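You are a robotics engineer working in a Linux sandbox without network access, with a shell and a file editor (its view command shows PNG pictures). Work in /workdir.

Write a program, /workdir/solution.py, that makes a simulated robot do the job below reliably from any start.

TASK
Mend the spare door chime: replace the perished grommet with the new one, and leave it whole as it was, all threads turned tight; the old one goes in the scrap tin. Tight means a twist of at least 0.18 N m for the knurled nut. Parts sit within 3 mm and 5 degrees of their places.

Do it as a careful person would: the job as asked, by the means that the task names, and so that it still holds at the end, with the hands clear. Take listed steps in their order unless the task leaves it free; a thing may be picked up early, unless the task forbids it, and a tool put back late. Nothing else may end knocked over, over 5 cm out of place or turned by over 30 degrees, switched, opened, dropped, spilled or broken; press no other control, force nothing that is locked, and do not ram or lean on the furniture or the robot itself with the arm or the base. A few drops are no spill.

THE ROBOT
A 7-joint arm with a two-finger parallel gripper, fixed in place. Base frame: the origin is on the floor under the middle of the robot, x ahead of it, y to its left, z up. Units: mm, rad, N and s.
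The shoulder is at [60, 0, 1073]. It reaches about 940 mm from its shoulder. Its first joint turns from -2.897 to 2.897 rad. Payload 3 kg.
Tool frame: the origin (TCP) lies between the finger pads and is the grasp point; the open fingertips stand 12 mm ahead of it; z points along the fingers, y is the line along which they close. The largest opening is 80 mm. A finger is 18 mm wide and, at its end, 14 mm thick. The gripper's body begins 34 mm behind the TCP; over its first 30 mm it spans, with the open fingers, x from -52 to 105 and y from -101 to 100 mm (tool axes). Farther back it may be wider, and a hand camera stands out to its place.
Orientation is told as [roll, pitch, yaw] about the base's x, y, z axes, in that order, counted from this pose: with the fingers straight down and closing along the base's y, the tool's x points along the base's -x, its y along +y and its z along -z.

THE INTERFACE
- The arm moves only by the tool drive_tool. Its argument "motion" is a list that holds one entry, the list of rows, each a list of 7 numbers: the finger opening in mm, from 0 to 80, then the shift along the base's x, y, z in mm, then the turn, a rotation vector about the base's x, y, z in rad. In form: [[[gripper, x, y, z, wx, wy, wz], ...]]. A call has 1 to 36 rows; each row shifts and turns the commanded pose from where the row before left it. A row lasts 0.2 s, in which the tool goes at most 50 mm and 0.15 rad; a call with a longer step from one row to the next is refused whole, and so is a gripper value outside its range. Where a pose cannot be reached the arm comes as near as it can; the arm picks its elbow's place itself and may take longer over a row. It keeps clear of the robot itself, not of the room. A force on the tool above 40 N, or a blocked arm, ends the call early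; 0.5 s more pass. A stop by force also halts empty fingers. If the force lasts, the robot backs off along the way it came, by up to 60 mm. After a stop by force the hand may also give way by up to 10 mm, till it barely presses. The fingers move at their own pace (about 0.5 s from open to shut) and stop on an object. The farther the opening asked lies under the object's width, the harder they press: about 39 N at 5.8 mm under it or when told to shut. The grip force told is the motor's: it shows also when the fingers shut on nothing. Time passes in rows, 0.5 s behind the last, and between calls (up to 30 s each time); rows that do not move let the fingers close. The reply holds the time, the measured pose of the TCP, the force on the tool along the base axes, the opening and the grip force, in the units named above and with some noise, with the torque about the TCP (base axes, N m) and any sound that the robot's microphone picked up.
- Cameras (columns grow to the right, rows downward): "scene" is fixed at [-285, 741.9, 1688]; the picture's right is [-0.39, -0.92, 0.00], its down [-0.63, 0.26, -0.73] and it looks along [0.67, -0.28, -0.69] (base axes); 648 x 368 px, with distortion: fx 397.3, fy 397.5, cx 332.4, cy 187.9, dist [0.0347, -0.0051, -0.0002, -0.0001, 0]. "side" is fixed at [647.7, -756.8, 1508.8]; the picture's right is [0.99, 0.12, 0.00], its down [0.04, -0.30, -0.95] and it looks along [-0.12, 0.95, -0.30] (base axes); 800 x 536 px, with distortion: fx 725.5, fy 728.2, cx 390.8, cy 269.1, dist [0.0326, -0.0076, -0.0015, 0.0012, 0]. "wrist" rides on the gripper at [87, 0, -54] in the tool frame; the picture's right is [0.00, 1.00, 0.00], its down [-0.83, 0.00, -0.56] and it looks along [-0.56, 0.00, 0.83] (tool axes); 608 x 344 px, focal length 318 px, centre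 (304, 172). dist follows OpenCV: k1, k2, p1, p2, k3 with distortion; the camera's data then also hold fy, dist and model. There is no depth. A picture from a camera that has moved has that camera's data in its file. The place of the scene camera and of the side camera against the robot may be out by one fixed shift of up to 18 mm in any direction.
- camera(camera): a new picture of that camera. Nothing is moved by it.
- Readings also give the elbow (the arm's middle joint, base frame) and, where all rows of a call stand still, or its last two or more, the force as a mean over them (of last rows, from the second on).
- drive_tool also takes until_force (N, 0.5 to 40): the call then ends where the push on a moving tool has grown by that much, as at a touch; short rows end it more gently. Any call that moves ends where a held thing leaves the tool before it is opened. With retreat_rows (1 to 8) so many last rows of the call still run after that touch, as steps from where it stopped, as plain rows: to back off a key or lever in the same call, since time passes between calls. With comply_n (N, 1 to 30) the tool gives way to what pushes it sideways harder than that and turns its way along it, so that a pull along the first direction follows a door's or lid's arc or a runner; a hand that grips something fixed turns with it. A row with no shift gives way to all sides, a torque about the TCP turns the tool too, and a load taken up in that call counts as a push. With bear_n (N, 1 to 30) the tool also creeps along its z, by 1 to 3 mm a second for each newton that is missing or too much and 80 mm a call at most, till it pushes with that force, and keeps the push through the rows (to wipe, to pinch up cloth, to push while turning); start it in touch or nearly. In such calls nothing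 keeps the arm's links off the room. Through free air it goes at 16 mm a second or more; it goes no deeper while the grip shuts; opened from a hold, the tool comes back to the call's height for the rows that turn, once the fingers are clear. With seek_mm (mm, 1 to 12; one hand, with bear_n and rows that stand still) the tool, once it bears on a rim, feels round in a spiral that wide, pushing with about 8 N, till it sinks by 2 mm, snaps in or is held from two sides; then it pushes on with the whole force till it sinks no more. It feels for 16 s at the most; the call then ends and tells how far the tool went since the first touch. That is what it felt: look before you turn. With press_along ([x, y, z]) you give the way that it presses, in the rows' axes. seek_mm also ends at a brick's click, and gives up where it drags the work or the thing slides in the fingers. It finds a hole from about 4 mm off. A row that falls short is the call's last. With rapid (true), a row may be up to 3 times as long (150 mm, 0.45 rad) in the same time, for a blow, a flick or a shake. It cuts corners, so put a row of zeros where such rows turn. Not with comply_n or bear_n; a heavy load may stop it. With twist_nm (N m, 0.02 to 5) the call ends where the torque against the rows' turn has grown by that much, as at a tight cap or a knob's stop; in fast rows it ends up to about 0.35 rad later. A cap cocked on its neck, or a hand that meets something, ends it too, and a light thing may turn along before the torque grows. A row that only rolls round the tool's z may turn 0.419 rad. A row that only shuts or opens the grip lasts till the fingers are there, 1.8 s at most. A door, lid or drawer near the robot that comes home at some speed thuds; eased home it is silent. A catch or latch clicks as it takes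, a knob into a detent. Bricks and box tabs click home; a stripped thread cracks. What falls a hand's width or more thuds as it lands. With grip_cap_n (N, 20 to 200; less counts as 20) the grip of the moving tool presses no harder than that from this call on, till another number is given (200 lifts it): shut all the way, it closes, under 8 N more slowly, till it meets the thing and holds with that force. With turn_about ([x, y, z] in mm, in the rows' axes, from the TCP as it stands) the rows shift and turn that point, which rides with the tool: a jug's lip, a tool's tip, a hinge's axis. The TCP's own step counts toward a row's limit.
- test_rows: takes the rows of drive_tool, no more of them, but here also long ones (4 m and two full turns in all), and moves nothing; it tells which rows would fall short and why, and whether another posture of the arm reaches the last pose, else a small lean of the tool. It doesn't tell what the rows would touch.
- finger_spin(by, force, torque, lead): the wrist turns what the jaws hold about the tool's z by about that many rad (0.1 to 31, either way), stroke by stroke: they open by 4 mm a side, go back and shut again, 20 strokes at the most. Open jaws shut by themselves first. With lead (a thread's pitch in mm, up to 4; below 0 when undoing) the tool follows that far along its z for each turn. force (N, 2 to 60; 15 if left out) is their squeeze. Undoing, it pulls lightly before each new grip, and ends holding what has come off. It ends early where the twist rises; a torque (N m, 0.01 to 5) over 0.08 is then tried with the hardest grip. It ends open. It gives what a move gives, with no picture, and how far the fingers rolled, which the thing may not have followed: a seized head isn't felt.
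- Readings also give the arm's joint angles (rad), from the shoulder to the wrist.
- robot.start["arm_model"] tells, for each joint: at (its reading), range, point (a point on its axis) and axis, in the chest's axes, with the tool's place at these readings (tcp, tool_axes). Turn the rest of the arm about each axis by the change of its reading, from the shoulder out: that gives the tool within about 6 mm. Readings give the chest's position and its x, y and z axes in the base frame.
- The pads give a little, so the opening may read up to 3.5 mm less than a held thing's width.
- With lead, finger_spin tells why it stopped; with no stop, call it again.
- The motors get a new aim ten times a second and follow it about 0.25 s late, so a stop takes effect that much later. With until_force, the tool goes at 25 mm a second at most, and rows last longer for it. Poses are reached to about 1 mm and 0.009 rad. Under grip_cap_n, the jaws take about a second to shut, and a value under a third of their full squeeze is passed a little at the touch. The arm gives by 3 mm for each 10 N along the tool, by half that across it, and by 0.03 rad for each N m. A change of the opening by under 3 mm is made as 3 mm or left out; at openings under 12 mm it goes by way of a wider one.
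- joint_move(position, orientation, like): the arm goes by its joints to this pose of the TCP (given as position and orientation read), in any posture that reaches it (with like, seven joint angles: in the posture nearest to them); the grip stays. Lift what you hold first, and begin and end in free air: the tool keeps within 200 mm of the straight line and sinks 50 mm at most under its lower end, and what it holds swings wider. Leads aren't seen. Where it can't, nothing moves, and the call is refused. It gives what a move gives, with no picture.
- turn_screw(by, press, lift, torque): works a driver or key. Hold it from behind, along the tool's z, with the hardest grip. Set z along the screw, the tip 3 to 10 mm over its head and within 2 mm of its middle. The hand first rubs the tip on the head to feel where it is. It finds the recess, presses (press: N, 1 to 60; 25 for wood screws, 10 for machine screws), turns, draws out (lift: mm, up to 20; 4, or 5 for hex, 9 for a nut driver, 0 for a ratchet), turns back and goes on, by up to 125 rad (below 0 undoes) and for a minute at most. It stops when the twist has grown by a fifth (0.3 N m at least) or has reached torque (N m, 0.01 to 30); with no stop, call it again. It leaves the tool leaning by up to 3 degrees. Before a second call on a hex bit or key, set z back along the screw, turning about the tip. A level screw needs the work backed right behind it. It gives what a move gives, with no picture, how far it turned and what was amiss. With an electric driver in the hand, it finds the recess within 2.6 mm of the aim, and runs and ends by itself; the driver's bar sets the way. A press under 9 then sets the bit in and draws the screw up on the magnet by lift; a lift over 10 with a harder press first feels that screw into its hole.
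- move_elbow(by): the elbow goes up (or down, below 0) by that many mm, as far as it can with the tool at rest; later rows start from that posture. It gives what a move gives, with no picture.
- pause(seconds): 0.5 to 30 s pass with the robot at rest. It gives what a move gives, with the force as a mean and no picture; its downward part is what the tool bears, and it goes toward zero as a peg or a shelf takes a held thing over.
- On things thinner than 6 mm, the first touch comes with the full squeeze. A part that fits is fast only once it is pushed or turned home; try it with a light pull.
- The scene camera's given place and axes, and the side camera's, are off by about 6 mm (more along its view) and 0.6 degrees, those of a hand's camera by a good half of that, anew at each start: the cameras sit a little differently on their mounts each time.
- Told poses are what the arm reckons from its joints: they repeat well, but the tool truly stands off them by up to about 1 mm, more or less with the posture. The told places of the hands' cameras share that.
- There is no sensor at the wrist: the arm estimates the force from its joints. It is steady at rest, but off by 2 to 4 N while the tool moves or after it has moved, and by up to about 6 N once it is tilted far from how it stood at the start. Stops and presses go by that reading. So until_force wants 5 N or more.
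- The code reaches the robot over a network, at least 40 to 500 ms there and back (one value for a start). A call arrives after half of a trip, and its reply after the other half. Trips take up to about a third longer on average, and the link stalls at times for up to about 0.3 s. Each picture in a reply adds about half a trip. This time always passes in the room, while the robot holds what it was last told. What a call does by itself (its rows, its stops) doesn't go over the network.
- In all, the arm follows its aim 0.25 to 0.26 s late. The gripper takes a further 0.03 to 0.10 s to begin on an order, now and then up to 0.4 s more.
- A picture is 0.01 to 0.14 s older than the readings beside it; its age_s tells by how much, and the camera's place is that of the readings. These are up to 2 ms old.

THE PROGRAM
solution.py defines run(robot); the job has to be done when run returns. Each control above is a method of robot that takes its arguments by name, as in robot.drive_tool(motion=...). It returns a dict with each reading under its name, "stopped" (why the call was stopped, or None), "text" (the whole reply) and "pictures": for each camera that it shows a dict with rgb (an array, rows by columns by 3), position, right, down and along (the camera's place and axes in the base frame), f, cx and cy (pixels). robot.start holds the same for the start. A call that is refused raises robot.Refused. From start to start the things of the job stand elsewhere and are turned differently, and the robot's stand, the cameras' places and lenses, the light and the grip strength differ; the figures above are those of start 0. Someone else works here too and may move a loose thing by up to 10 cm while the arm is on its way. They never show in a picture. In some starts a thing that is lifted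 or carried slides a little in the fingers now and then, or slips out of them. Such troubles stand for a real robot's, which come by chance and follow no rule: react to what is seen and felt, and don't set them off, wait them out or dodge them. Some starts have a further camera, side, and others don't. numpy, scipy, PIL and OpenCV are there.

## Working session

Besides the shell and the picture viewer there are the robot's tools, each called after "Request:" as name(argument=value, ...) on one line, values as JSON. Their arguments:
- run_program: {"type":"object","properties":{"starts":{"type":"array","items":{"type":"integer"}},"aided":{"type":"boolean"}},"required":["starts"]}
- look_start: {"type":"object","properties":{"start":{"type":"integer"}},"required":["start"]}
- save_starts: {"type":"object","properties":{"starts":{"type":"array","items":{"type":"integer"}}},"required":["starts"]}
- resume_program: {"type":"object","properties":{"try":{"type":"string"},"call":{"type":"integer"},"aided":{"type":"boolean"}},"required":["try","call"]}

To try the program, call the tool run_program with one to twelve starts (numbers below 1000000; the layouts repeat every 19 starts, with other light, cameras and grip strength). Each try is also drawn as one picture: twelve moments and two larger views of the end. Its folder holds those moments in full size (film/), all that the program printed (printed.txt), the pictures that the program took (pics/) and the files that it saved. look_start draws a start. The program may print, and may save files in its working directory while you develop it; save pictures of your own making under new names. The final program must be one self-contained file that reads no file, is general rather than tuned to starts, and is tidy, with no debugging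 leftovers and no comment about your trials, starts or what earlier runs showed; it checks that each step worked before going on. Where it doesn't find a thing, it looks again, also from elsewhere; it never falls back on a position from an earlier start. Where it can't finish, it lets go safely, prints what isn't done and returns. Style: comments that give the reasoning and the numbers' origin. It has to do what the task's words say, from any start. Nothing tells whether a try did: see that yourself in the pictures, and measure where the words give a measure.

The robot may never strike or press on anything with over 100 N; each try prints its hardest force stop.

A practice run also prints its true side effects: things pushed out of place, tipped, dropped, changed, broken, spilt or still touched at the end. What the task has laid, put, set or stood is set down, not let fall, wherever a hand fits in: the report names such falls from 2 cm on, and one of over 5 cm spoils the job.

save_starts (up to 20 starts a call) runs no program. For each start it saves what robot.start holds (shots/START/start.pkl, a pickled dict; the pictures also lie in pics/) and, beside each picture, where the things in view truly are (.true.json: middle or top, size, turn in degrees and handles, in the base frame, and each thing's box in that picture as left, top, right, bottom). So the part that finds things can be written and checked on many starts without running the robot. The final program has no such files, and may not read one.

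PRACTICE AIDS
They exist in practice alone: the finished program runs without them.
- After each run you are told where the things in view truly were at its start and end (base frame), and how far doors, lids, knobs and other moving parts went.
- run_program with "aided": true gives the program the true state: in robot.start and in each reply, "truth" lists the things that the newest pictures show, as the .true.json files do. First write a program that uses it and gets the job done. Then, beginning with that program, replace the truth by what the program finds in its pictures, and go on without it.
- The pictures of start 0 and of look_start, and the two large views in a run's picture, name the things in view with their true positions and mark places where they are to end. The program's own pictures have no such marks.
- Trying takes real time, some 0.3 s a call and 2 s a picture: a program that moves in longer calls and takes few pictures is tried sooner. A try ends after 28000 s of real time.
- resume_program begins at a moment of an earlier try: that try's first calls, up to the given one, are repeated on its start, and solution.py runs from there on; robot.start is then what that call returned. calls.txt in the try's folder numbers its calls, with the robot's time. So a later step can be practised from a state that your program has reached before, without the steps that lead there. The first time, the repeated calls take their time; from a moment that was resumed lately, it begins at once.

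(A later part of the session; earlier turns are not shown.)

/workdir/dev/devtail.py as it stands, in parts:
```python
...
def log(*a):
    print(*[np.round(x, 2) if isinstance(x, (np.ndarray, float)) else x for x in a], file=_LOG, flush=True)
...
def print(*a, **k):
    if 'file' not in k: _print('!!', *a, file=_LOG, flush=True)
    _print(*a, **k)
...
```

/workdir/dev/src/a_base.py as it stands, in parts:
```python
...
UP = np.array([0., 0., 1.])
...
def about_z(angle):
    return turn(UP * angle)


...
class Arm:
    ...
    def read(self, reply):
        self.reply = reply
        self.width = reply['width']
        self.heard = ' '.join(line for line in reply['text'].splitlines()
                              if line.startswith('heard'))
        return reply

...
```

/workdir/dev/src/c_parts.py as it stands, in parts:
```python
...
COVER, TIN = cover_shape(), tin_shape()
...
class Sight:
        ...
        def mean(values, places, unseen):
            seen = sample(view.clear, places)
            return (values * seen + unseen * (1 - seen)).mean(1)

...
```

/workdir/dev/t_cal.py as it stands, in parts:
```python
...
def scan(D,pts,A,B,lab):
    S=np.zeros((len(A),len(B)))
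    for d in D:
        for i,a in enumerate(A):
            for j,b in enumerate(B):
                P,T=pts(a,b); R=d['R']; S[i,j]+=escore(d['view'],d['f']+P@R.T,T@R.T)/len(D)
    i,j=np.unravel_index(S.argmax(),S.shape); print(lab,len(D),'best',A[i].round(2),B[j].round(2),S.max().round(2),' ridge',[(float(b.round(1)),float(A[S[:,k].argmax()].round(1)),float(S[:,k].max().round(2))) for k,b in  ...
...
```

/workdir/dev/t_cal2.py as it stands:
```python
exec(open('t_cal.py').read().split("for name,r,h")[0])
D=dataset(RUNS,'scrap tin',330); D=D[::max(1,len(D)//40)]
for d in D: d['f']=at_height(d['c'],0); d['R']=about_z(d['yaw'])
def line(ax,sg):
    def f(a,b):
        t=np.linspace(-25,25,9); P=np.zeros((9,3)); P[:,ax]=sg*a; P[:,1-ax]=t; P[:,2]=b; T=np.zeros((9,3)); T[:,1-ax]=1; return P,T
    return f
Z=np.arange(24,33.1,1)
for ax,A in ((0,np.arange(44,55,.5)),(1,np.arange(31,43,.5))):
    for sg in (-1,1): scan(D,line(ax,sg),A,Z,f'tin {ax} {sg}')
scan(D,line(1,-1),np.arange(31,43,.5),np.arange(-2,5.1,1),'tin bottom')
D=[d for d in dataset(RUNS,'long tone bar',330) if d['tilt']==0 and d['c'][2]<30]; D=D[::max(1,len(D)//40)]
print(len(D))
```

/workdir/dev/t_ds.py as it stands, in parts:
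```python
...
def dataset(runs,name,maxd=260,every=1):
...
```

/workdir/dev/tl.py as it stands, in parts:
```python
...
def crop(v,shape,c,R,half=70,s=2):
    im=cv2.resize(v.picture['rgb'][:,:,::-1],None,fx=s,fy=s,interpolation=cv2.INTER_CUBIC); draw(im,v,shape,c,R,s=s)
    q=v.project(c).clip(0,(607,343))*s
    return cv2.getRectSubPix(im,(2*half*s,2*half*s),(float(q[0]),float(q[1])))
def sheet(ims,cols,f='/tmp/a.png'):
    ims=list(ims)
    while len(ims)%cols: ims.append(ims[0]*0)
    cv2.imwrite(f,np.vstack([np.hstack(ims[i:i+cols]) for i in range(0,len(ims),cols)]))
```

View /tmp/a.png

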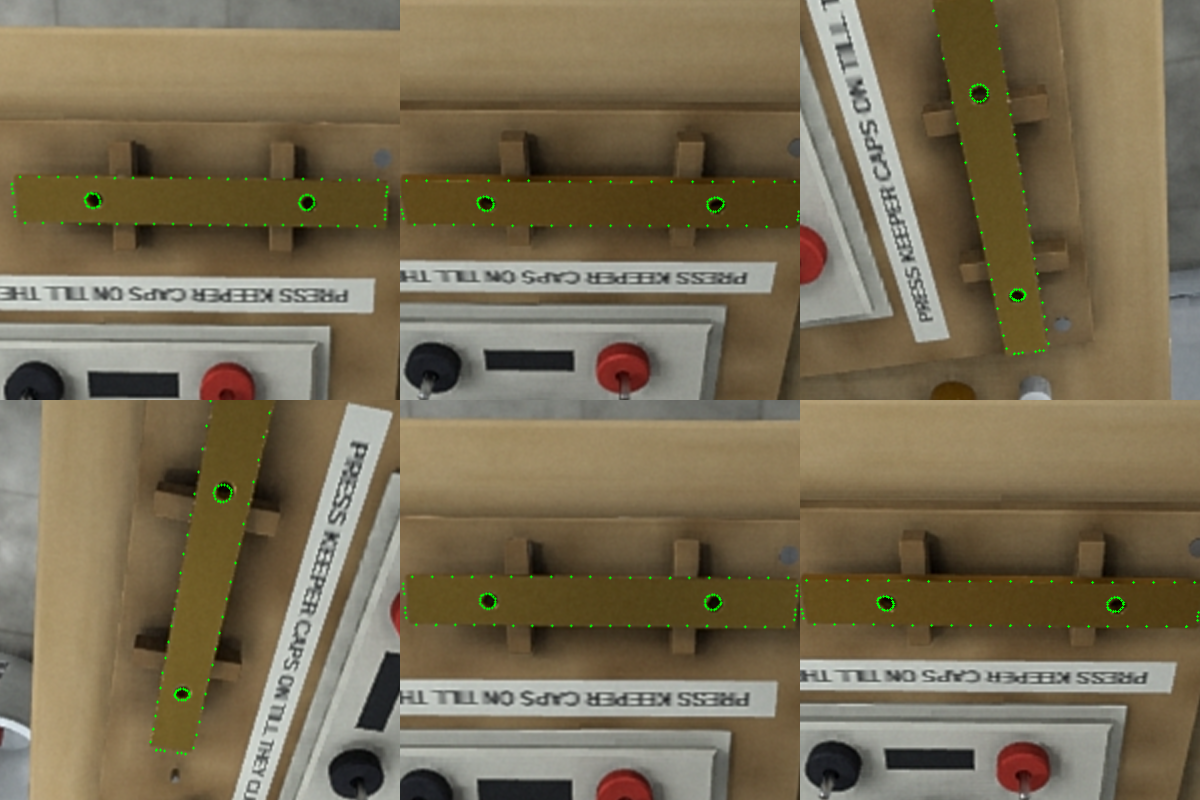

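```bash
cd /workdir/dev; python3 - <<'E'
import re,glob,numpy as np
n=0
for f in sorted(glob.glob('/workdir/runs/02[013]_*/log.txt')):
    for l in open(f):
        m=re.match(r'  hold (.*) still (\S+) \[([^]]*)\] (\S+) moved (\S+) \[([^]]*)\] (\S+) TRUE \[([^]]*)\] tilt (\d+)',l)
        if m:
            n+=1; s=np.array(m[3].split(),float); t=np.array(m[8].split(),float)
            if 'SLID' in m[1] or np.abs(s-t)[[0,2]].max()>2.6 or 3<int(m[9])<177 or float(m[5])-float(m[2])>.035: print(f.split('/')[-2],l[7:130].strip())
print(n)
E
cat > t_cal3.py <<'E'
exec(open('t_cal2.py').read().split("D=dataset")[0]); exec('def line'+open('t_cal2.py').read().split("def line")[1].split('Z=np')[0])
D0=dataset(RUNS[:6],'chime cover',420); 
for lab,D in (('parked',[d for d in D0 if d['c'][2]<35]),('home',[d for d in D0 if d['c'][2]>35][::3])):
  for d in D: d['f']=d['c']-UP*30; d['R']=about_z(d['yaw'])
  for ax,A in ((0,np.arange(86,96,.5)),(1,np.arange(61,71,.5))):
    for sg in (-1,1):
        near=[d for d in D if ((d['view'].position-d['c'])@d['R'])[ax]*sg>A.mean()+20]; far=[d for d in D if ((d['view'].position-d['c'])@d['R'])[ax]*sg<A.mean()-20]
        if len(far)>3: scan(far,line(ax,sg),A,np.arange(42,49,1.),f'{lab} far {ax} {sg}')
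        if len(near)>3: scan(near,line(ax,sg),A,np.arange(-2,5,1.),f'{lab} near {ax} {sg}')
ims=[cv2.resize(crop(d['view'],COVER,d['c'],about_z(d['yaw']),200,1),(400,400)) for d in D0[5:8]+[d for d in D0 if d['c'][2]<35][:3]]
sheet(ims,3)
E
python3 t_cal3.py | cut -c1-150
```

```text
020_start1 keeper cap  still 0.51 [1.1 0.  6. ] 0.7 moved 0.51 [1.1 0.  6. ] 0.8 TRUE [-1.8  0.6  5.1] tilt 0 yaw 0 (hand yaw 90 tilt
020_start1 keeper cap  still 0.48 [1.5 0.  5.9] 0.6 moved 0.49 [ 1.5 -0.  17.2] 3.7 TRUE [-1.7  1.   5.3] tilt 0 yaw 0 (hand yaw 90 ti
020_start1 keeper cap  still 0.61 [1.5 0.  6.1] 0.5 moved 0.61 [1.5 0.  6.1] 0.5 TRUE [-1.4  0.   5.3] tilt 0 yaw 0 (hand yaw 90 tilt
021_start11 new grommet  still 0.41 [-4.3  0.  12.6] -44.7 moved 0.44 [-4.3  0.  12.4] -47.2 TRUE [-4.2  0.2 11.1] tilt 27 yaw -10 (han
021_start11 keeper cap  still 0.51 [1.3 0.  4.6] 1.0 moved 0.51 [ 1.3 -0.   4.6] 1.0 TRUE [-2.   0.3  5.2] tilt 0 yaw 0 (hand yaw 90 ti
021_start11 keeper cap  still 0.64 [ 1.3 -0.   4.8] 0.6 moved 0.64 [ 1.3 -0.   4.8] 0.6 TRUE [-1.5  0.4  4.7] tilt 0 yaw 0 (hand yaw 90
021_start12 new grommet  still 0.49 [ 0.7 -0.   7.2] -3.3 moved 0.49 [0.7 0.  7.2] -3.3 TRUE [-0.1  0.7  7. ] tilt 4 yaw -70 (hand yaw
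021_start2 keeper cap  still 0.53 [1.1 0.  5.8] 0.8 moved 0.53 [ 1.1 -0.   5.8] 0.9 TRUE [-1.8  0.5  5.9] tilt 0 yaw -1 (hand yaw 90 t
021_start2 keeper cap  still 0.59 [1.1 0.  5.8] 0.1 moved 0.59 [1.1 0.  5.8] 0.2 TRUE [-2.3  0.2  6.4] tilt 0 yaw -1 (hand yaw 90 tilt
021_start2 keeper cap  still 0.49 [ 1.  -0.   5.7] 0.6 moved 0.50 [ 1.  -0.  16.7] 5.8 TRUE [-1.7 -0.4  5.7] tilt 0 yaw 0 (hand yaw 90
021_start7 keeper cap  still 0.45 [ 0.6 -0.   5. ] 3.2 moved 0.44 [ 0.6  0.  16. ] 4.7 TRUE [-2.3  0.1  6.6] tilt 0 yaw 0 (hand yaw 90
023_start13 keeper cap  still 0.45 [ 1.1 -0.   5.5] 1.1 moved 0.49 [ 1.1  0.  16.7] 3.8 TRUE [-1.   0.1  6.5] tilt 0 yaw -120 (hand yaw
023_start15 keeper cap  still 0.55 [0.8 0.  5.5] 1.9 moved 0.55 [0.8 0.  5.5] 1.9 TRUE [-2.   0.8  5.5] tilt 0 yaw 0 (hand yaw 90 tilt
023_start15 long bar  still 0.53 [25.4  0.  11.9] 2.0 moved 0.53 [25.6 -0.  11.5] 1.7 TRUE [24.6 -0.5  9.2] tilt 0 yaw 0 (hand yaw 180
023_start15 keeper cap  still 0.49 [1.5 0.  5.5] 0.6 moved 0.50 [ 1.5  0.  16.4] 5.6 TRUE [-1.3  0.2  5. ] tilt 0 yaw 10 (hand yaw 90 t
023_start15 keeper cap  still 0.63 [1.5 0.  5.6] 0.2 moved 0.63 [1.5 0.  5.6] 0.3 TRUE [-1.2 -0.1  4.8] tilt 0 yaw 10 (hand yaw 90 tilt
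023_start16 keeper cap  still 0.45 [0.6 0.  5. ] 1.5 moved 0.44 [ 0.6 -0.   5. ] 1.5 TRUE [-2.1  0.3  5.3] tilt 0 yaw 0 (hand yaw 90 ti
023_start16 keeper cap  still 0.53 [1.2 0.  5.8] -0.3 moved 0.53 [1.2 0.  5.8] -0.3 TRUE [-2.1 -0.   6.1] tilt 0 yaw 0 (hand yaw 90 til
023_start17 keeper cap  still 0.54 [0.8 0.  6. ] 0.3 moved 0.54 [ 0.8 -0.   6. ] -0.0 TRUE [-1.9 -0.3  5.9] tilt 0 yaw 0 (hand yaw 90 t
023_start17 keeper cap  still 0.51 [ 1.7 -0.   5.5] 2.2 moved 0.51 [ 1.7 -0.   5.5] 2.7 TRUE [-1.4  0.3  6.6] tilt 0 yaw -30 (hand yaw
023_start17 keeper cap  still 0.58 [ 1.7 -0.   5.8] 1.7 moved 0.58 [ 1.7 -0.   5.8] 1.6 TRUE [-2.1 -0.   5.9] tilt 0 yaw -30 (hand yaw
023_start17 keeper cap  still 0.51 [1.  0.  5.9] 0.6 moved 0.51 [ 1.  -0.   5.9] 0.6 TRUE [-2.3  0.3  5.7] tilt 0 yaw 0 (hand yaw 90 ti
023_start17 keeper cap  still 0.62 [ 1. -0.  6.] 0.1 moved 0.62 [ 1. -0.  6.] 0.1 TRUE [-2.4 -0.   5.7] tilt 0 yaw 0 (hand yaw 90 tilt
023_start3 new grommet SLID still 0.50 [-2.1 -0.  11.8] -27.3 moved 0.57 [-2.1  0.  12.6] -41.7 TRUE [-3.1  0.4 12.2] tilt 13 yaw 22 (
023_start4 new grommet SLID still 0.35 [-10.6  -0.   13.1] 9.7 moved 0.57 [-10.6   0.   15.1] -13.0 TRUE [-4.7 -0.7 10.9] tilt 29 yaw
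023_start5 new grommet  still 0.58 [0.8 0.  6.7] -5.0 moved 0.58 [ 0.8 -0.   6.8] -5.7 TRUE [-0.5  0.3  7.9] tilt 8 yaw -65 (hand yaw
023_start5 new grommet  still 0.47 [ 0.6 -0.   6.6] 1.5 moved 0.51 [ 0.6 -0.   6.1] -3.7 TRUE [-0.5  0.1  7.2] tilt 1 yaw -66 (hand ya
023_start5 new grommet SLID still 0.52 [-0.5 -0.   9.2] -2.6 moved 0.59 [-0.5 -0.   8.9] -9.6 TRUE [-1.1 -0.1  9.3] tilt 12 yaw -66 (h
023_start5 keeper cap  still 0.52 [ 1.3 -0.   5.3] 1.8 moved 0.52 [1.3 0.  5.3] 1.8 TRUE [-1.4  0.3  6. ] tilt 0 yaw 0 (hand yaw 90 ti
023_start6 cover SLID still 0.44 [-0.2 -0.  32.1] 2.0 moved 0.61 [-0.1 -0.  36.5] -0.9 TRUE [ 0.5  0.  35.3] tilt 0 yaw -90 (hand yaw
023_start6 long bar  still 0.44 [25.6  0.  11.2] 1.9 moved 0.47 [28.2  0.   6.6] -1.6 TRUE [27.9  0.4  7.5] tilt 0 yaw 0 (hand yaw 180
023_start6 new grommet  still 0.50 [-0.2 -0.   6.8] -0.2 moved 0.54 [-0.2 -0.   5.9] -4.6 TRUE [-0.3  0.   6.5] tilt 179 yaw -26 (hand
023_start6 knurled nut  still 0.62 [0.9 0.  6.4] -4.8 moved 0.62 [0.9 0.  6.7] -6.2 TRUE [0.6 0.4 3.6] tilt 0 yaw -25 (hand yaw 90 til
023_start8 new grommet  still 0.62 [-0.4 -0.   7.9] 4.2 moved 0.62 [-0.4 -0.   7.9] 4.3 TRUE [-0.7  0.2  7.4] tilt 4 yaw 157 (hand yaw
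023_start8 keeper cap  still 0.58 [ 1.3 -0.   5.4] 0.4 moved 0.58 [1.3 0.  5.4] 0.4 TRUE [-1.6  0.3  5.5] tilt 0 yaw 0 (hand yaw 90 ti
023_start9 new grommet SLID still 0.46 [0.8 0.  7.2] -5.4 moved 0.55 [0.8 0.  5. ] -19.4 TRUE [ 0.3 -0.3  6.4] tilt 18 yaw -114 (hand
023_start9 new grommet  still 0.44 [ 1.1 -0.   6.9] 1.2 moved 0.48 [ 1.1 -0.   6.2] -3.5 TRUE [ 0.6 -0.2  8.1] tilt 0 yaw -112 (hand y
023_start9 keeper cap  still 0.60 [0.9 0.  5.5] 0.6 moved 0.60 [0.9 0.  5.5] 0.7 TRUE [-2.  -0.1  6.3] tilt 0 yaw 0 (hand yaw 90 tilt
265
parked far 0 -1 18 best 90.5 46.0 0.55  ridge [(42.0, 89.0, 0.41), (44.0, 93.5, 0.54), (46.0, 90.5, 0.55), (48.0, 87.0, 0.5)]
parked far 1 -1 17 best 67.5 44.0 0.77  ridge [(42.0, 69.0, 0.72), (44.0, 67.5, 0.77), (46.0, 66.0, 0.73), (48.0, 64.5, 0.65)]
parked far 1 1 18 best 67.0 45.0 0.72  ridge [(42.0, 69.5, 0.67), (44.0, 68.0, 0.71), (46.0, 66.5, 0.72), (48.0, 65.0, 0.67)]
home far 0 -1 30 best 91.5 45.0 0.61  ridge [(42.0, 94.0, 0.51), (44.0, 92.5, 0.59), (46.0, 90.5, 0.6), (48.0, 89.0, 0.53)]
home far 0 1 20 best 92.0 45.0 0.68  ridge [(42.0, 94.0, 0.62), (44.0, 92.5, 0.68), (46.0, 91.0, 0.66), (48.0, 90.0, 0.55)]
home far 1 -1 17 best 68.5 43.0 0.66  ridge [(42.0, 69.0, 0.64), (44.0, 67.5, 0.66), (46.0, 66.5, 0.6), (48.0, 66.0, 0.48)]
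home near 1 -1 12 best 70.0 0.0 0.74  ridge [(-2.0, 69.5, 0.74), (0.0, 70.0, 0.74), (2.0, 70.0, 0.72), (4.0, 70.5, 0.73)]
home far 1 1 34 best 66.0 46.0 0.71  ridge [(42.0, 68.5, 0.64), (44.0, 67.5, 0.69), (46.0, 66.0, 0.71), (48.0, 64.5, 0.67)]
```

View /tmp/a.png

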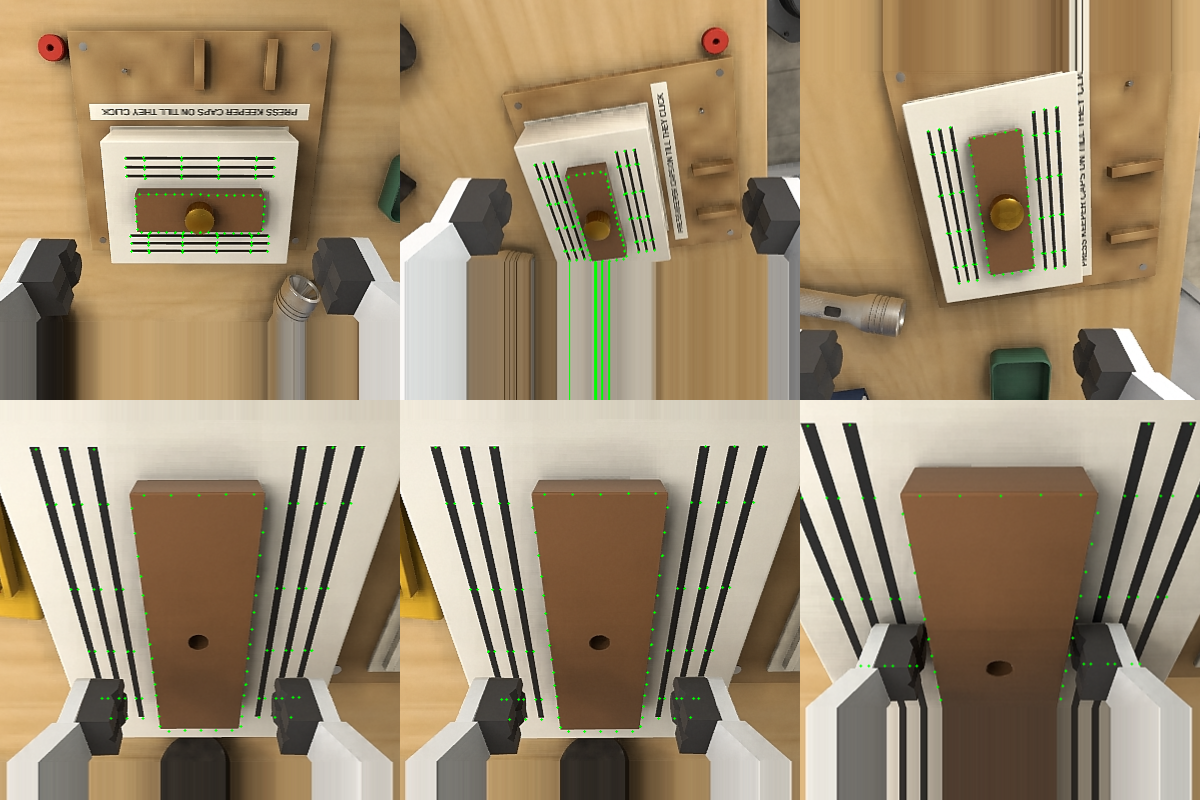

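```bash
cd /workdir/dev && ls && wc -l src/*.py && cat src/a_base.py src/b_view.py
```

```text
build.sh
cal0.pkl
calib.py
calib2.py
devtail.py
e1.py
e2.py
e3.py
e4.py
e5.py
e6.py
e7.py
e8.py
lib0.py
mont.py
ortho.py
rl.py
s_job.py
sec.sh
src
t_b.py
t_cal.py
t_cal2.py
t_cal3.py
t_coarse.py
t_col.py
t_cp.py
t_ds.py
t_f.py
t_f2.py
t_fit.py
t_fit2.py
t_fit3.py
t_h.py
t_h2.py
t_h3.py
t_m2.py
t_map.py
t_n.py
t_o.py
t_st.py
t_v.py
tl.py
  211 src/a_base.py
  244 src/b_view.py
  228 src/c_parts.py
  121 src/d_bench.py
  437 src/e_hand.py
  407 src/f_job.py
 1648 total
"""Mend the door chime: swap its perished grommet for the new one.

The chime is taken apart from the top (nut, cover, two keeper caps, tone bar,
old grommet) and built up again in the reverse order, as its sheet shows.

All places are in the work frame unless said otherwise: the origin is on the
bench top under the chime's stud, x runs along the chime to the right, y away
from the robot and z up. Units are mm, rad and N.
"""
from functools import cached_property

import cv2
import numpy as np
from scipy import ndimage
from scipy.spatial.transform import Rotation

UP = np.array([0., 0., 1.])
FINGERS_DOWN = np.diag([-1., 1., -1.])
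FACING = np.pi / 2       # hand yaw with its camera on the robot's side
SHOULDER = np.array([60., 0., 1073.])       # base frame
TIPS = 12.               # the fingertips stand this far ahead of the TCP
LENS = np.array([87., 0., -54.])            # hand camera, tool frame


class Trouble(Exception):
    """A step did not work; the text says what was seen or felt."""


class Slipped(Trouble):
    """The held part is no longer between the fingers."""


def turn(vector):
    return Rotation.from_rotvec(vector).as_matrix()


def about_z(angle):
    return turn(UP * angle)


def attitude(yaw, tilt=0.):
    """Tool axes; the fingers close level, and tilt > 0 raises the camera."""
    return about_z(yaw) @ turn([0., tilt, 0.]) @ FINGERS_DOWN


def unit(vectors):
    size = np.linalg.norm(vectors, axis=-1, keepdims=True)
    return vectors / np.maximum(size, 1e-9)


def wrap(angle, period=2 * np.pi):
    return (angle + period / 2) % period - period / 2


def at_height(point, z):
    return np.array([point[0], point[1], z], float)


def apart(a, b):
    """Distance between two places, seen from above."""
    return float(np.hypot(a[0] - b[0], a[1] - b[1]))


class Frame:
    """The work frame in the base frame, and the hand camera's mount error."""

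    def __init__(self, values):
        self.values = np.array(values, float)
        self.mount_turn, self.mount_shift = self.values[:3], self.values[3:6]
        self.origin, self.heading = self.values[6:9], self.values[9]
        self.axes = about_z(self.heading)

    def from_base(self, point):
        return (point - self.origin) @ self.axes

    def to_base(self, point):
        return self.axes @ point + self.origin


BASE = Frame(np.zeros(10))


class Arm:
    """Straight-line moves to poses given as place, yaw and tilt."""

    ROW_TURN = 0.12      # of the 0.15 rad that a row may turn
    # Joint 7 reads about (bearing from the shoulder - yaw) and runs from
    # -3.65 to 2.08, so the yaw stays within 2.86 of (bearing + 0.785).
    YAW_MIDDLE = 0.785

    def __init__(self, robot):
        self.robot, self.frame = robot, BASE
        self.held_width = None
        self.read(robot.start)
        self.opening = min(self.width, 80.)
        self.resync()

    def read(self, reply):
        self.reply = reply
        self.width = reply['width']
        self.heard = ' '.join(line for line in reply['text'].splitlines()
                              if line.startswith('heard'))
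        return reply

    @property
    def position(self):
        return self.frame.from_base(np.array(self.reply['position']))

    @property
    def axes(self):
        told = Rotation.from_euler('xyz', self.reply['orientation'])
        return self.frame.axes.T @ told.as_matrix() @ FINGERS_DOWN

    @property
    def force(self):
        return np.array(self.reply['ft_force']) @ self.frame.axes

    def bearing(self, point):
        return np.arctan2(*(point - self.frame.from_base(SHOULDER))[1::-1])

    def resync(self):
        """Take the measured pose as the commanded one."""
        self.aim, self.aim_axes = self.position, self.axes
        yaw = np.arctan2(-self.aim_axes[0, 1], self.aim_axes[1, 1])
        by_joint = self.bearing(self.aim) - self.reply['joint angles'][6]
        self.yaw = by_joint + wrap(yaw - by_joint)
        self.tilt = np.arcsin(self.aim_axes[2, 0])

    def set_frame(self, frame):
        change = about_z(self.frame.heading - frame.heading)
        self.aim = frame.from_base(self.frame.to_base(self.aim))
        self.aim_axes = change @ self.aim_axes
        self.yaw += wrap(self.frame.heading - frame.heading)
        self.frame = frame
        self.yaw = self.unwind(self.aim, self.yaw)

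    def unwind(self, position, yaw):
        """The same yaw, wound so as to lie between joint 7's stops."""
        middle = self.bearing(position) + self.YAW_MIDDLE
        return middle + wrap(yaw - middle)

    def rows(self, poses, step, row_turn):
        """Rows from the commanded pose through the given ones."""
        rows = []
        here, axes = self.frame.to_base(self.aim), self.frame.axes @ self.aim_axes
        start = np.array([*self.aim, self.yaw, self.tilt])
        for position, yaw, tilt in poses:
            end = np.array([*position, yaw, tilt])
            count = max(1, np.linalg.norm((end - start)[:3]) / step,
                        np.linalg.norm((end - start)[3:]) / row_turn)
            for pose in np.linspace(start, end, int(np.ceil(count)) + 1)[1:]:
                # Each row makes up for the rounding of the one before it.
                shift = (self.frame.to_base(pose[:3]) - here).round(1)
                spin = Rotation.from_matrix(
                    self.frame.axes @ attitude(*pose[3:]) @ axes.T).as_rotvec().round(3)
                rows.append([float(x) for x in (self.opening, *shift, *spin)])
                here, axes = here + shift, turn(spin) @ axes
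            start = end
        return rows

    def can_reach(self, poses):
        rows = self.rows(poses, 250., 0.5)[:36]
        return 'would fall short' not in self.robot.test_rows(motion=[rows])

    def drive(self, rows, **options):
        """Run rows; False if they were stopped."""
        for first in range(0, len(rows), 36):
            self.read(self.robot.drive_tool(motion=[rows[first:first + 36]],
                                            **options))
            if self.held_width and self.width < self.held_width - 8:
                self.held_width = None
                self.resync()
                raise Slipped('the part left the fingers')
            if self.reply['stopped']:
                return False
        return True

    def follow(self, poses, step=45., give=6.):
        """Go through poses; `give` is how far short the tool may end."""
        if self.drive(self.rows(poses, step, self.ROW_TURN)):
            self.aim, self.yaw, self.tilt = poses[-1]
            self.aim_axes = attitude(self.yaw, self.tilt)
            if np.linalg.norm(self.position - self.aim) < give:
                return
        self.resync()
        raise Trouble(self.reply['stopped'] or 'the arm fell short of a pose')

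    def shift(self, by, **options):
        self.follow([(self.aim + by, self.yaw, self.tilt)], **options)

    def feel_to(self, z, force=6., step=2., aside=(0., 0.)):
        """Sink or rise to height z; True if something resisted on the way."""
        goal = at_height(self.aim[:2] + aside, z)
        rows = self.rows([(goal, self.yaw, self.tilt)], step, self.ROW_TURN)
        arrived = self.drive(rows, until_force=force)
        self.aim = goal if arrived else at_height(goal, self.position[2])
        self.aim_axes = attitude(self.yaw, self.tilt)
        return not arrived

    def rest(self, rows=2, **options):
        self.drive([[float(self.opening)] + [0.] * 6] * rows, **options)

    def set_fingers(self, opening, gently=False):
        self.opening, self.held_width = opening, None
        self.rest(4 if gently else 2, grip_cap_n=20 if gently else 200)

    def look(self):
        # A picture may be 0.14 s old, and the arm creeps just after a move.
        self.rest(1)
        picture = self.robot.camera(camera='wrist')['pictures']['wrist']
        return View(picture, self.frame, self.width)


# ------------------------------------------------------------------ pictures

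def sample(image, pixels):
    """Interpolated values at (column, row) places; zero outside the image."""
    flat = pixels.reshape(-1, 2).astype(np.float32)
    grid = np.resize(flat, (len(flat) // 1024 + 1, 1024, 2))
    values = cv2.remap(image, grid, None, cv2.INTER_LINEAR)
    depth = image.shape[2:]
    return values.reshape(-1, *depth)[:len(flat)].reshape(
        pixels.shape[:-1] + depth)


def finger_points(opening):
    """Corners of the two fingers in the tool frame."""
    # (z, half width, thickness): a finger grows thicker towards its root.
    sections = (TIPS, 9, 14), (-8, 9, 16), (-36, 11, 28)
    return np.array([[(x, side * (opening / 2 + y), z)
                      for z, half, thick in sections
                      for x in (-half, half) for y in (0, thick)]
                     for side in (-1, 1)], float)


class View:
    """A picture and its camera's pose in a frame."""

    def __init__(self, picture, frame, opening=None):
        self.picture, self.frame, self.opening = picture, frame, opening
        told = np.transpose([picture[k] for k in ('right', 'down', 'along')])
        told = Rotation.from_matrix(told).as_matrix()
        self.position = frame.from_base(picture['position']
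                                        + told @ frame.mount_shift)
        self.axes = frame.axes.T @ told @ turn(frame.mount_turn)
        self.edge_maps, self.likeness = {}, {}

    def moved_to(self, frame):
        return View(self.picture, frame, self.opening)

    def pixels(self, rays):
        """Pixel places of points given in the camera's own axes."""
        camera = self.picture
        flat = rays[..., :2] / np.maximum(rays[..., 2:], 1e-3)
        if 'dist' in camera:
            # The radial terms are enough for the fixed cameras' rough use.
            square = np.minimum((flat ** 2).sum(-1, keepdims=True), 2.)
            k1, k2 = camera['dist'][:2]
            flat = flat * (1 + k1 * square + k2 * square ** 2)
        focal = camera['f'], camera.get('fy', camera['f'])
        return flat * focal + (camera['cx'] - 0.5, camera['cy'] - 0.5)

    def project(self, points):
        return self.pixels((points - self.position) @ self.axes)

    @cached_property
    def rgb(self):
        return self.picture['rgb'].astype(np.float32)

    @cached_property
    def clear(self):
        """1 where the picture is not covered by the fingers."""
        mask = np.ones(self.rgb.shape[:2], np.float32)
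        if self.opening is not None:
            # The camera's right, down and along in tool axes, as specified.
            axes = np.transpose([(0, 1, 0), (-.83, 0, -.56), (-.56, 0, .83)])
            for finger in finger_points(self.opening):
                rays = (finger - LENS) @ axes - self.frame.mount_shift
                shape = self.pixels(rays @ turn(self.frame.mount_turn))
                hull = cv2.convexHull(shape.round().astype(np.int32))
                cv2.fillConvexPoly(mask, hull, 0.)
        return cv2.erode(mask, np.ones((7, 7)), borderValue=0)

    @cached_property
    def tint(self):
        """Log red/green, log blue/green and log brightness of each pixel."""
        # The added 8 grey levels keep the grain in dark places from counting.
        red, green, blue = cv2.split(np.log(
            cv2.GaussianBlur(self.rgb, (0, 0), 0.8) + 8))
        return cv2.merge([red - green, blue - green, green])

    def edges(self, blur):
        """Structure tensor (xx, xy, yy) of the log colours at one scale."""
        if blur not in self.edge_maps:
            smooth = cv2.GaussianBlur(np.log(self.rgb + 24), (0, 0), blur)
            dy, dx = (d * blur for d in np.gradient(smooth, axis=(0, 1)))
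            self.edge_maps[blur] = cv2.merge([
                (a * b).sum(-1) for a, b in ((dx, dx), (dx, dy), (dy, dy))])
        return self.edge_maps[blur]


# ----------------------------------------------------------------- the chime
# Its sizes were measured from hand camera pictures and by touch.

BOARD_TOP = 12.
BOARD = (-128, 128, -165, 85)                    # x from, to, y from, to
LABEL = (-115.2, 115.2, -93.5, -76.3)            # white, on the board
FLANGE, FLANGE_TOP = (-95, 95, -70, 70), 14.5    # of the chime's base
PLATE_TOP = 22.                                  # the grommets lie on it
SHELL, SHELL_TOP = (-92, 92, -67, 67), 61.1      # the cover
RIB, RIB_TOP = (-60, 60, -20, 20), 75.
STRIPES = [(-70, 70, side * y - 1.42, side * y + 1.42)
           for side in (-1, 1) for y in (32.42, 41.42, 50.42)]
STUD_TOP = 85.


def corners(rectangle, z=0.):
    x0, x1, y0, y1 = rectangle
    return np.array([(x0, y0, z), (x1, y0, z), (x1, y1, z), (x0, y1, z)], float)


def outline(rectangle, z, spacing):
    """Points on a level rectangle's sides, and their outward normals."""
    points, normals = [], []
    ends = corners(rectangle, z)
    for start, end in zip(ends, np.roll(ends, -1, axis=0)):
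        count = max(1, int(np.linalg.norm(end - start) / spacing))
        points += list(np.linspace(start, end, 2 * count + 1)[1::2])
        normals += [np.cross(unit(end - start), UP)] * count
    return np.array(points), np.array(normals)


def match_chime(view, middle, reach, cell, headings, bench):
    """Best (correlation, frame) of the closed chime in one picture.

    The picture is laid flat at the heights of the board and of the cover,
    and both layers are correlated at once with the chime's light and dark
    fields. Blue is used: in it wood is dark and white is bright.
    """
    layers = ((BOARD_TOP, [((-128, 128, -165, -70), .25), (LABEL, .8)]),
              (SHELL_TOP, [(SHELL, 1.), (RIB, .15)]
               + [((-70, 70, y - 10, y + 10), .7) for y in (-41.4, 41.4)]))
    steps = np.arange(-reach, reach, cell)
    x, y = np.meshgrid(middle[0] + steps, middle[1] + steps)
    blue = view.rgb[..., 2].copy()
    flats = [sample(blue, view.project(np.dstack([x, y, 0 * x + bench + z])))
             for z, _ in layers]
    half = int(210 / cell)
    best = -1., BASE
    for heading in headings:
        patterns = np.zeros((len(layers), 2 * half + 1, 2 * half + 1), 'f4')
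        for pattern, (_, fields) in zip(patterns, layers):
            for field, shade in fields:
                shape = (corners(field) @ about_z(heading).T)[:, :2]
                cv2.fillConvexPoly(pattern, ((shape / cell + half) * 16)
                                   .astype(np.int32), shade, shift=4)
        masks = (patterns > 0).astype('f4')
        patterns = (patterns - patterns.sum() / masks.sum()) * masks
        product, total, squares = (
            sum(cv2.filter2D(flat ** power, -1, kernel)
                for flat, kernel in zip(flats, kernels))
            for power, kernels in ((1, patterns), (1, masks), (2, masks)))
        # 10 grey levels of added spread keep even surfaces from scoring.
        spread = squares - total ** 2 / masks.sum() + 100 * masks.sum()
        score = product / np.sqrt(spread * (patterns ** 2).sum())
        # The label's side is the one that faces the robot.
        score[y * np.cos(heading) - x * np.sin(heading) < 200] = -1
        top = np.unravel_index(score.argmax(), score.shape)
        if score[top] > best[0]:
            best = score[top], Frame([0] * 6 + [x[top], y[top], bench, heading])
    return best


def chime_edges(closed):
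    """Points on sharp edges of the chime, with normals to the lighter side."""
    fields = [(LABEL, BOARD_TOP, -1)]
    fields += ([(stripe, SHELL_TOP, 1) for stripe in STRIPES] if closed
               else [(FLANGE, FLANGE_TOP, -1)])
    lines = [(*outline(field, z, 9.), sign) for field, z, sign in fields]
    return (np.vstack([points for points, _, _ in lines]),
            np.vstack([normals * sign for _, normals, sign in lines]))


def measure_edges(view, points, normals, search):
    """Find each edge within `search` px; gives (points, pixels, normals)."""
    pixels = view.project(points)
    along = unit(view.project(points + np.cross(normals, UP)) - pixels)
    across = along[:, ::-1] * (1, -1)
    lighter = ((view.project(points + normals) - pixels) * across).sum(1)
    across *= np.sign(lighter)[:, None]
    steps = np.arange(-search - 2, search + 2.1, 0.25)
    line = pixels[:, None] + steps[:, None] * across[:, None]
    profile = sum(ndimage.map_coordinates(
        view.rgb[..., 2], (line + k * along[:, None]).T[::-1], order=1).T
        for k in (-1, 0, 1)) / 3
    slope = ndimage.gaussian_filter1d(profile, 2.5, order=1) * 4
    before, here, after = slope[:, 7:-9], slope[:, 8:-8], slope[:, 9:-7]
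    peaks = here * (here >= before) * (here > after)
    top = (np.arange(len(points)),
           (peaks * np.exp(-0.5 * (steps[8:-8] / search) ** 2)).argmax(1))
    bend = np.minimum(before[top] - 2 * here[top] + after[top], -1e-6)
    offset = steps[8:-8][top[1]] + 0.125 * (before[top] - after[top]) / bend
    # Grain makes slopes of 1 to 3 grey levels a pixel, the edges 15 and more.
    good = (peaks[top] > 6) & (sample(view.clear, pixels) > 0.9)
    return points[good], (pixels + offset[:, None] * across)[good], across[good]


def snap_to_edges(view, frame, points, normals):
    """The frame, shifted by up to 18 mm to where the edges fit best.

    The stripes repeat every 9 mm, so a local fit alone could end one off.
    """
    steps = np.arange(-18, 18.1, 1.)
    shifts = np.array([(x, y, 0) for x in steps for y in steps])
    view = view.moved_to(frame)
    blue = view.rgb[..., 2].copy()
    light, dark = (view.project(points + shifts[:, None] + side * normals)
                   for side in (1.4, -1.4))
    contrast = np.tanh((sample(blue, light) - sample(blue, dark)) / 40)
    best = (contrast * sample(view.clear, dark)).sum(1).argmax()
    return Frame([*frame.values[:6], *frame.to_base(shifts[best]),
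                  frame.heading])


def fit_frame(views, frame, leeway, closed=True):
    """Fit the chime's edges in hand camera views; gives (frame, share).

    `leeway` says how far each of the frame's ten values is expected to be
    out; `share` is the part of the edge points in view that then fit.
    """
    points, normals = chime_edges(closed)
    basis = np.diag(leeway)[np.flatnonzero(leeway)]
    change, identity = np.zeros(len(basis)), np.eye(len(basis))
    views = [view.moved_to(snap_to_edges(view, frame, points, normals))
             for view in views]

    def misses(trial):
        tried = Frame(frame.values + trial @ basis)
        return np.concatenate([
            ((view.moved_to(tried).project(p) - pixels) * across).sum(1)
            for view, (p, pixels, across) in zip(views, found)])

    for search in (4, 3, 2, 2):
        found = [measure_edges(view, points, normals, search) for view in views]
        for scale in (16, 2, 0.5):      # Gauss-Newton, with Cauchy weights
            miss = misses(change)
            slopes = np.transpose([(misses(change + 1e-3 * step) - miss) / 1e-3
                                   for step in identity])
            weighed = slopes.T / (1 + (miss / scale) ** 2)
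            change -= np.linalg.solve(weighed @ slopes + identity,
                                      weighed @ miss + change)
        fitted = Frame(frame.values + change @ basis)
        views = [view.moved_to(fitted) for view in views]
    seen = sum(sample(view.clear, view.project(points)).sum() for view in views)
    return fitted, (abs(misses(change)) < 1.5).sum() / max(seen, 30)
```

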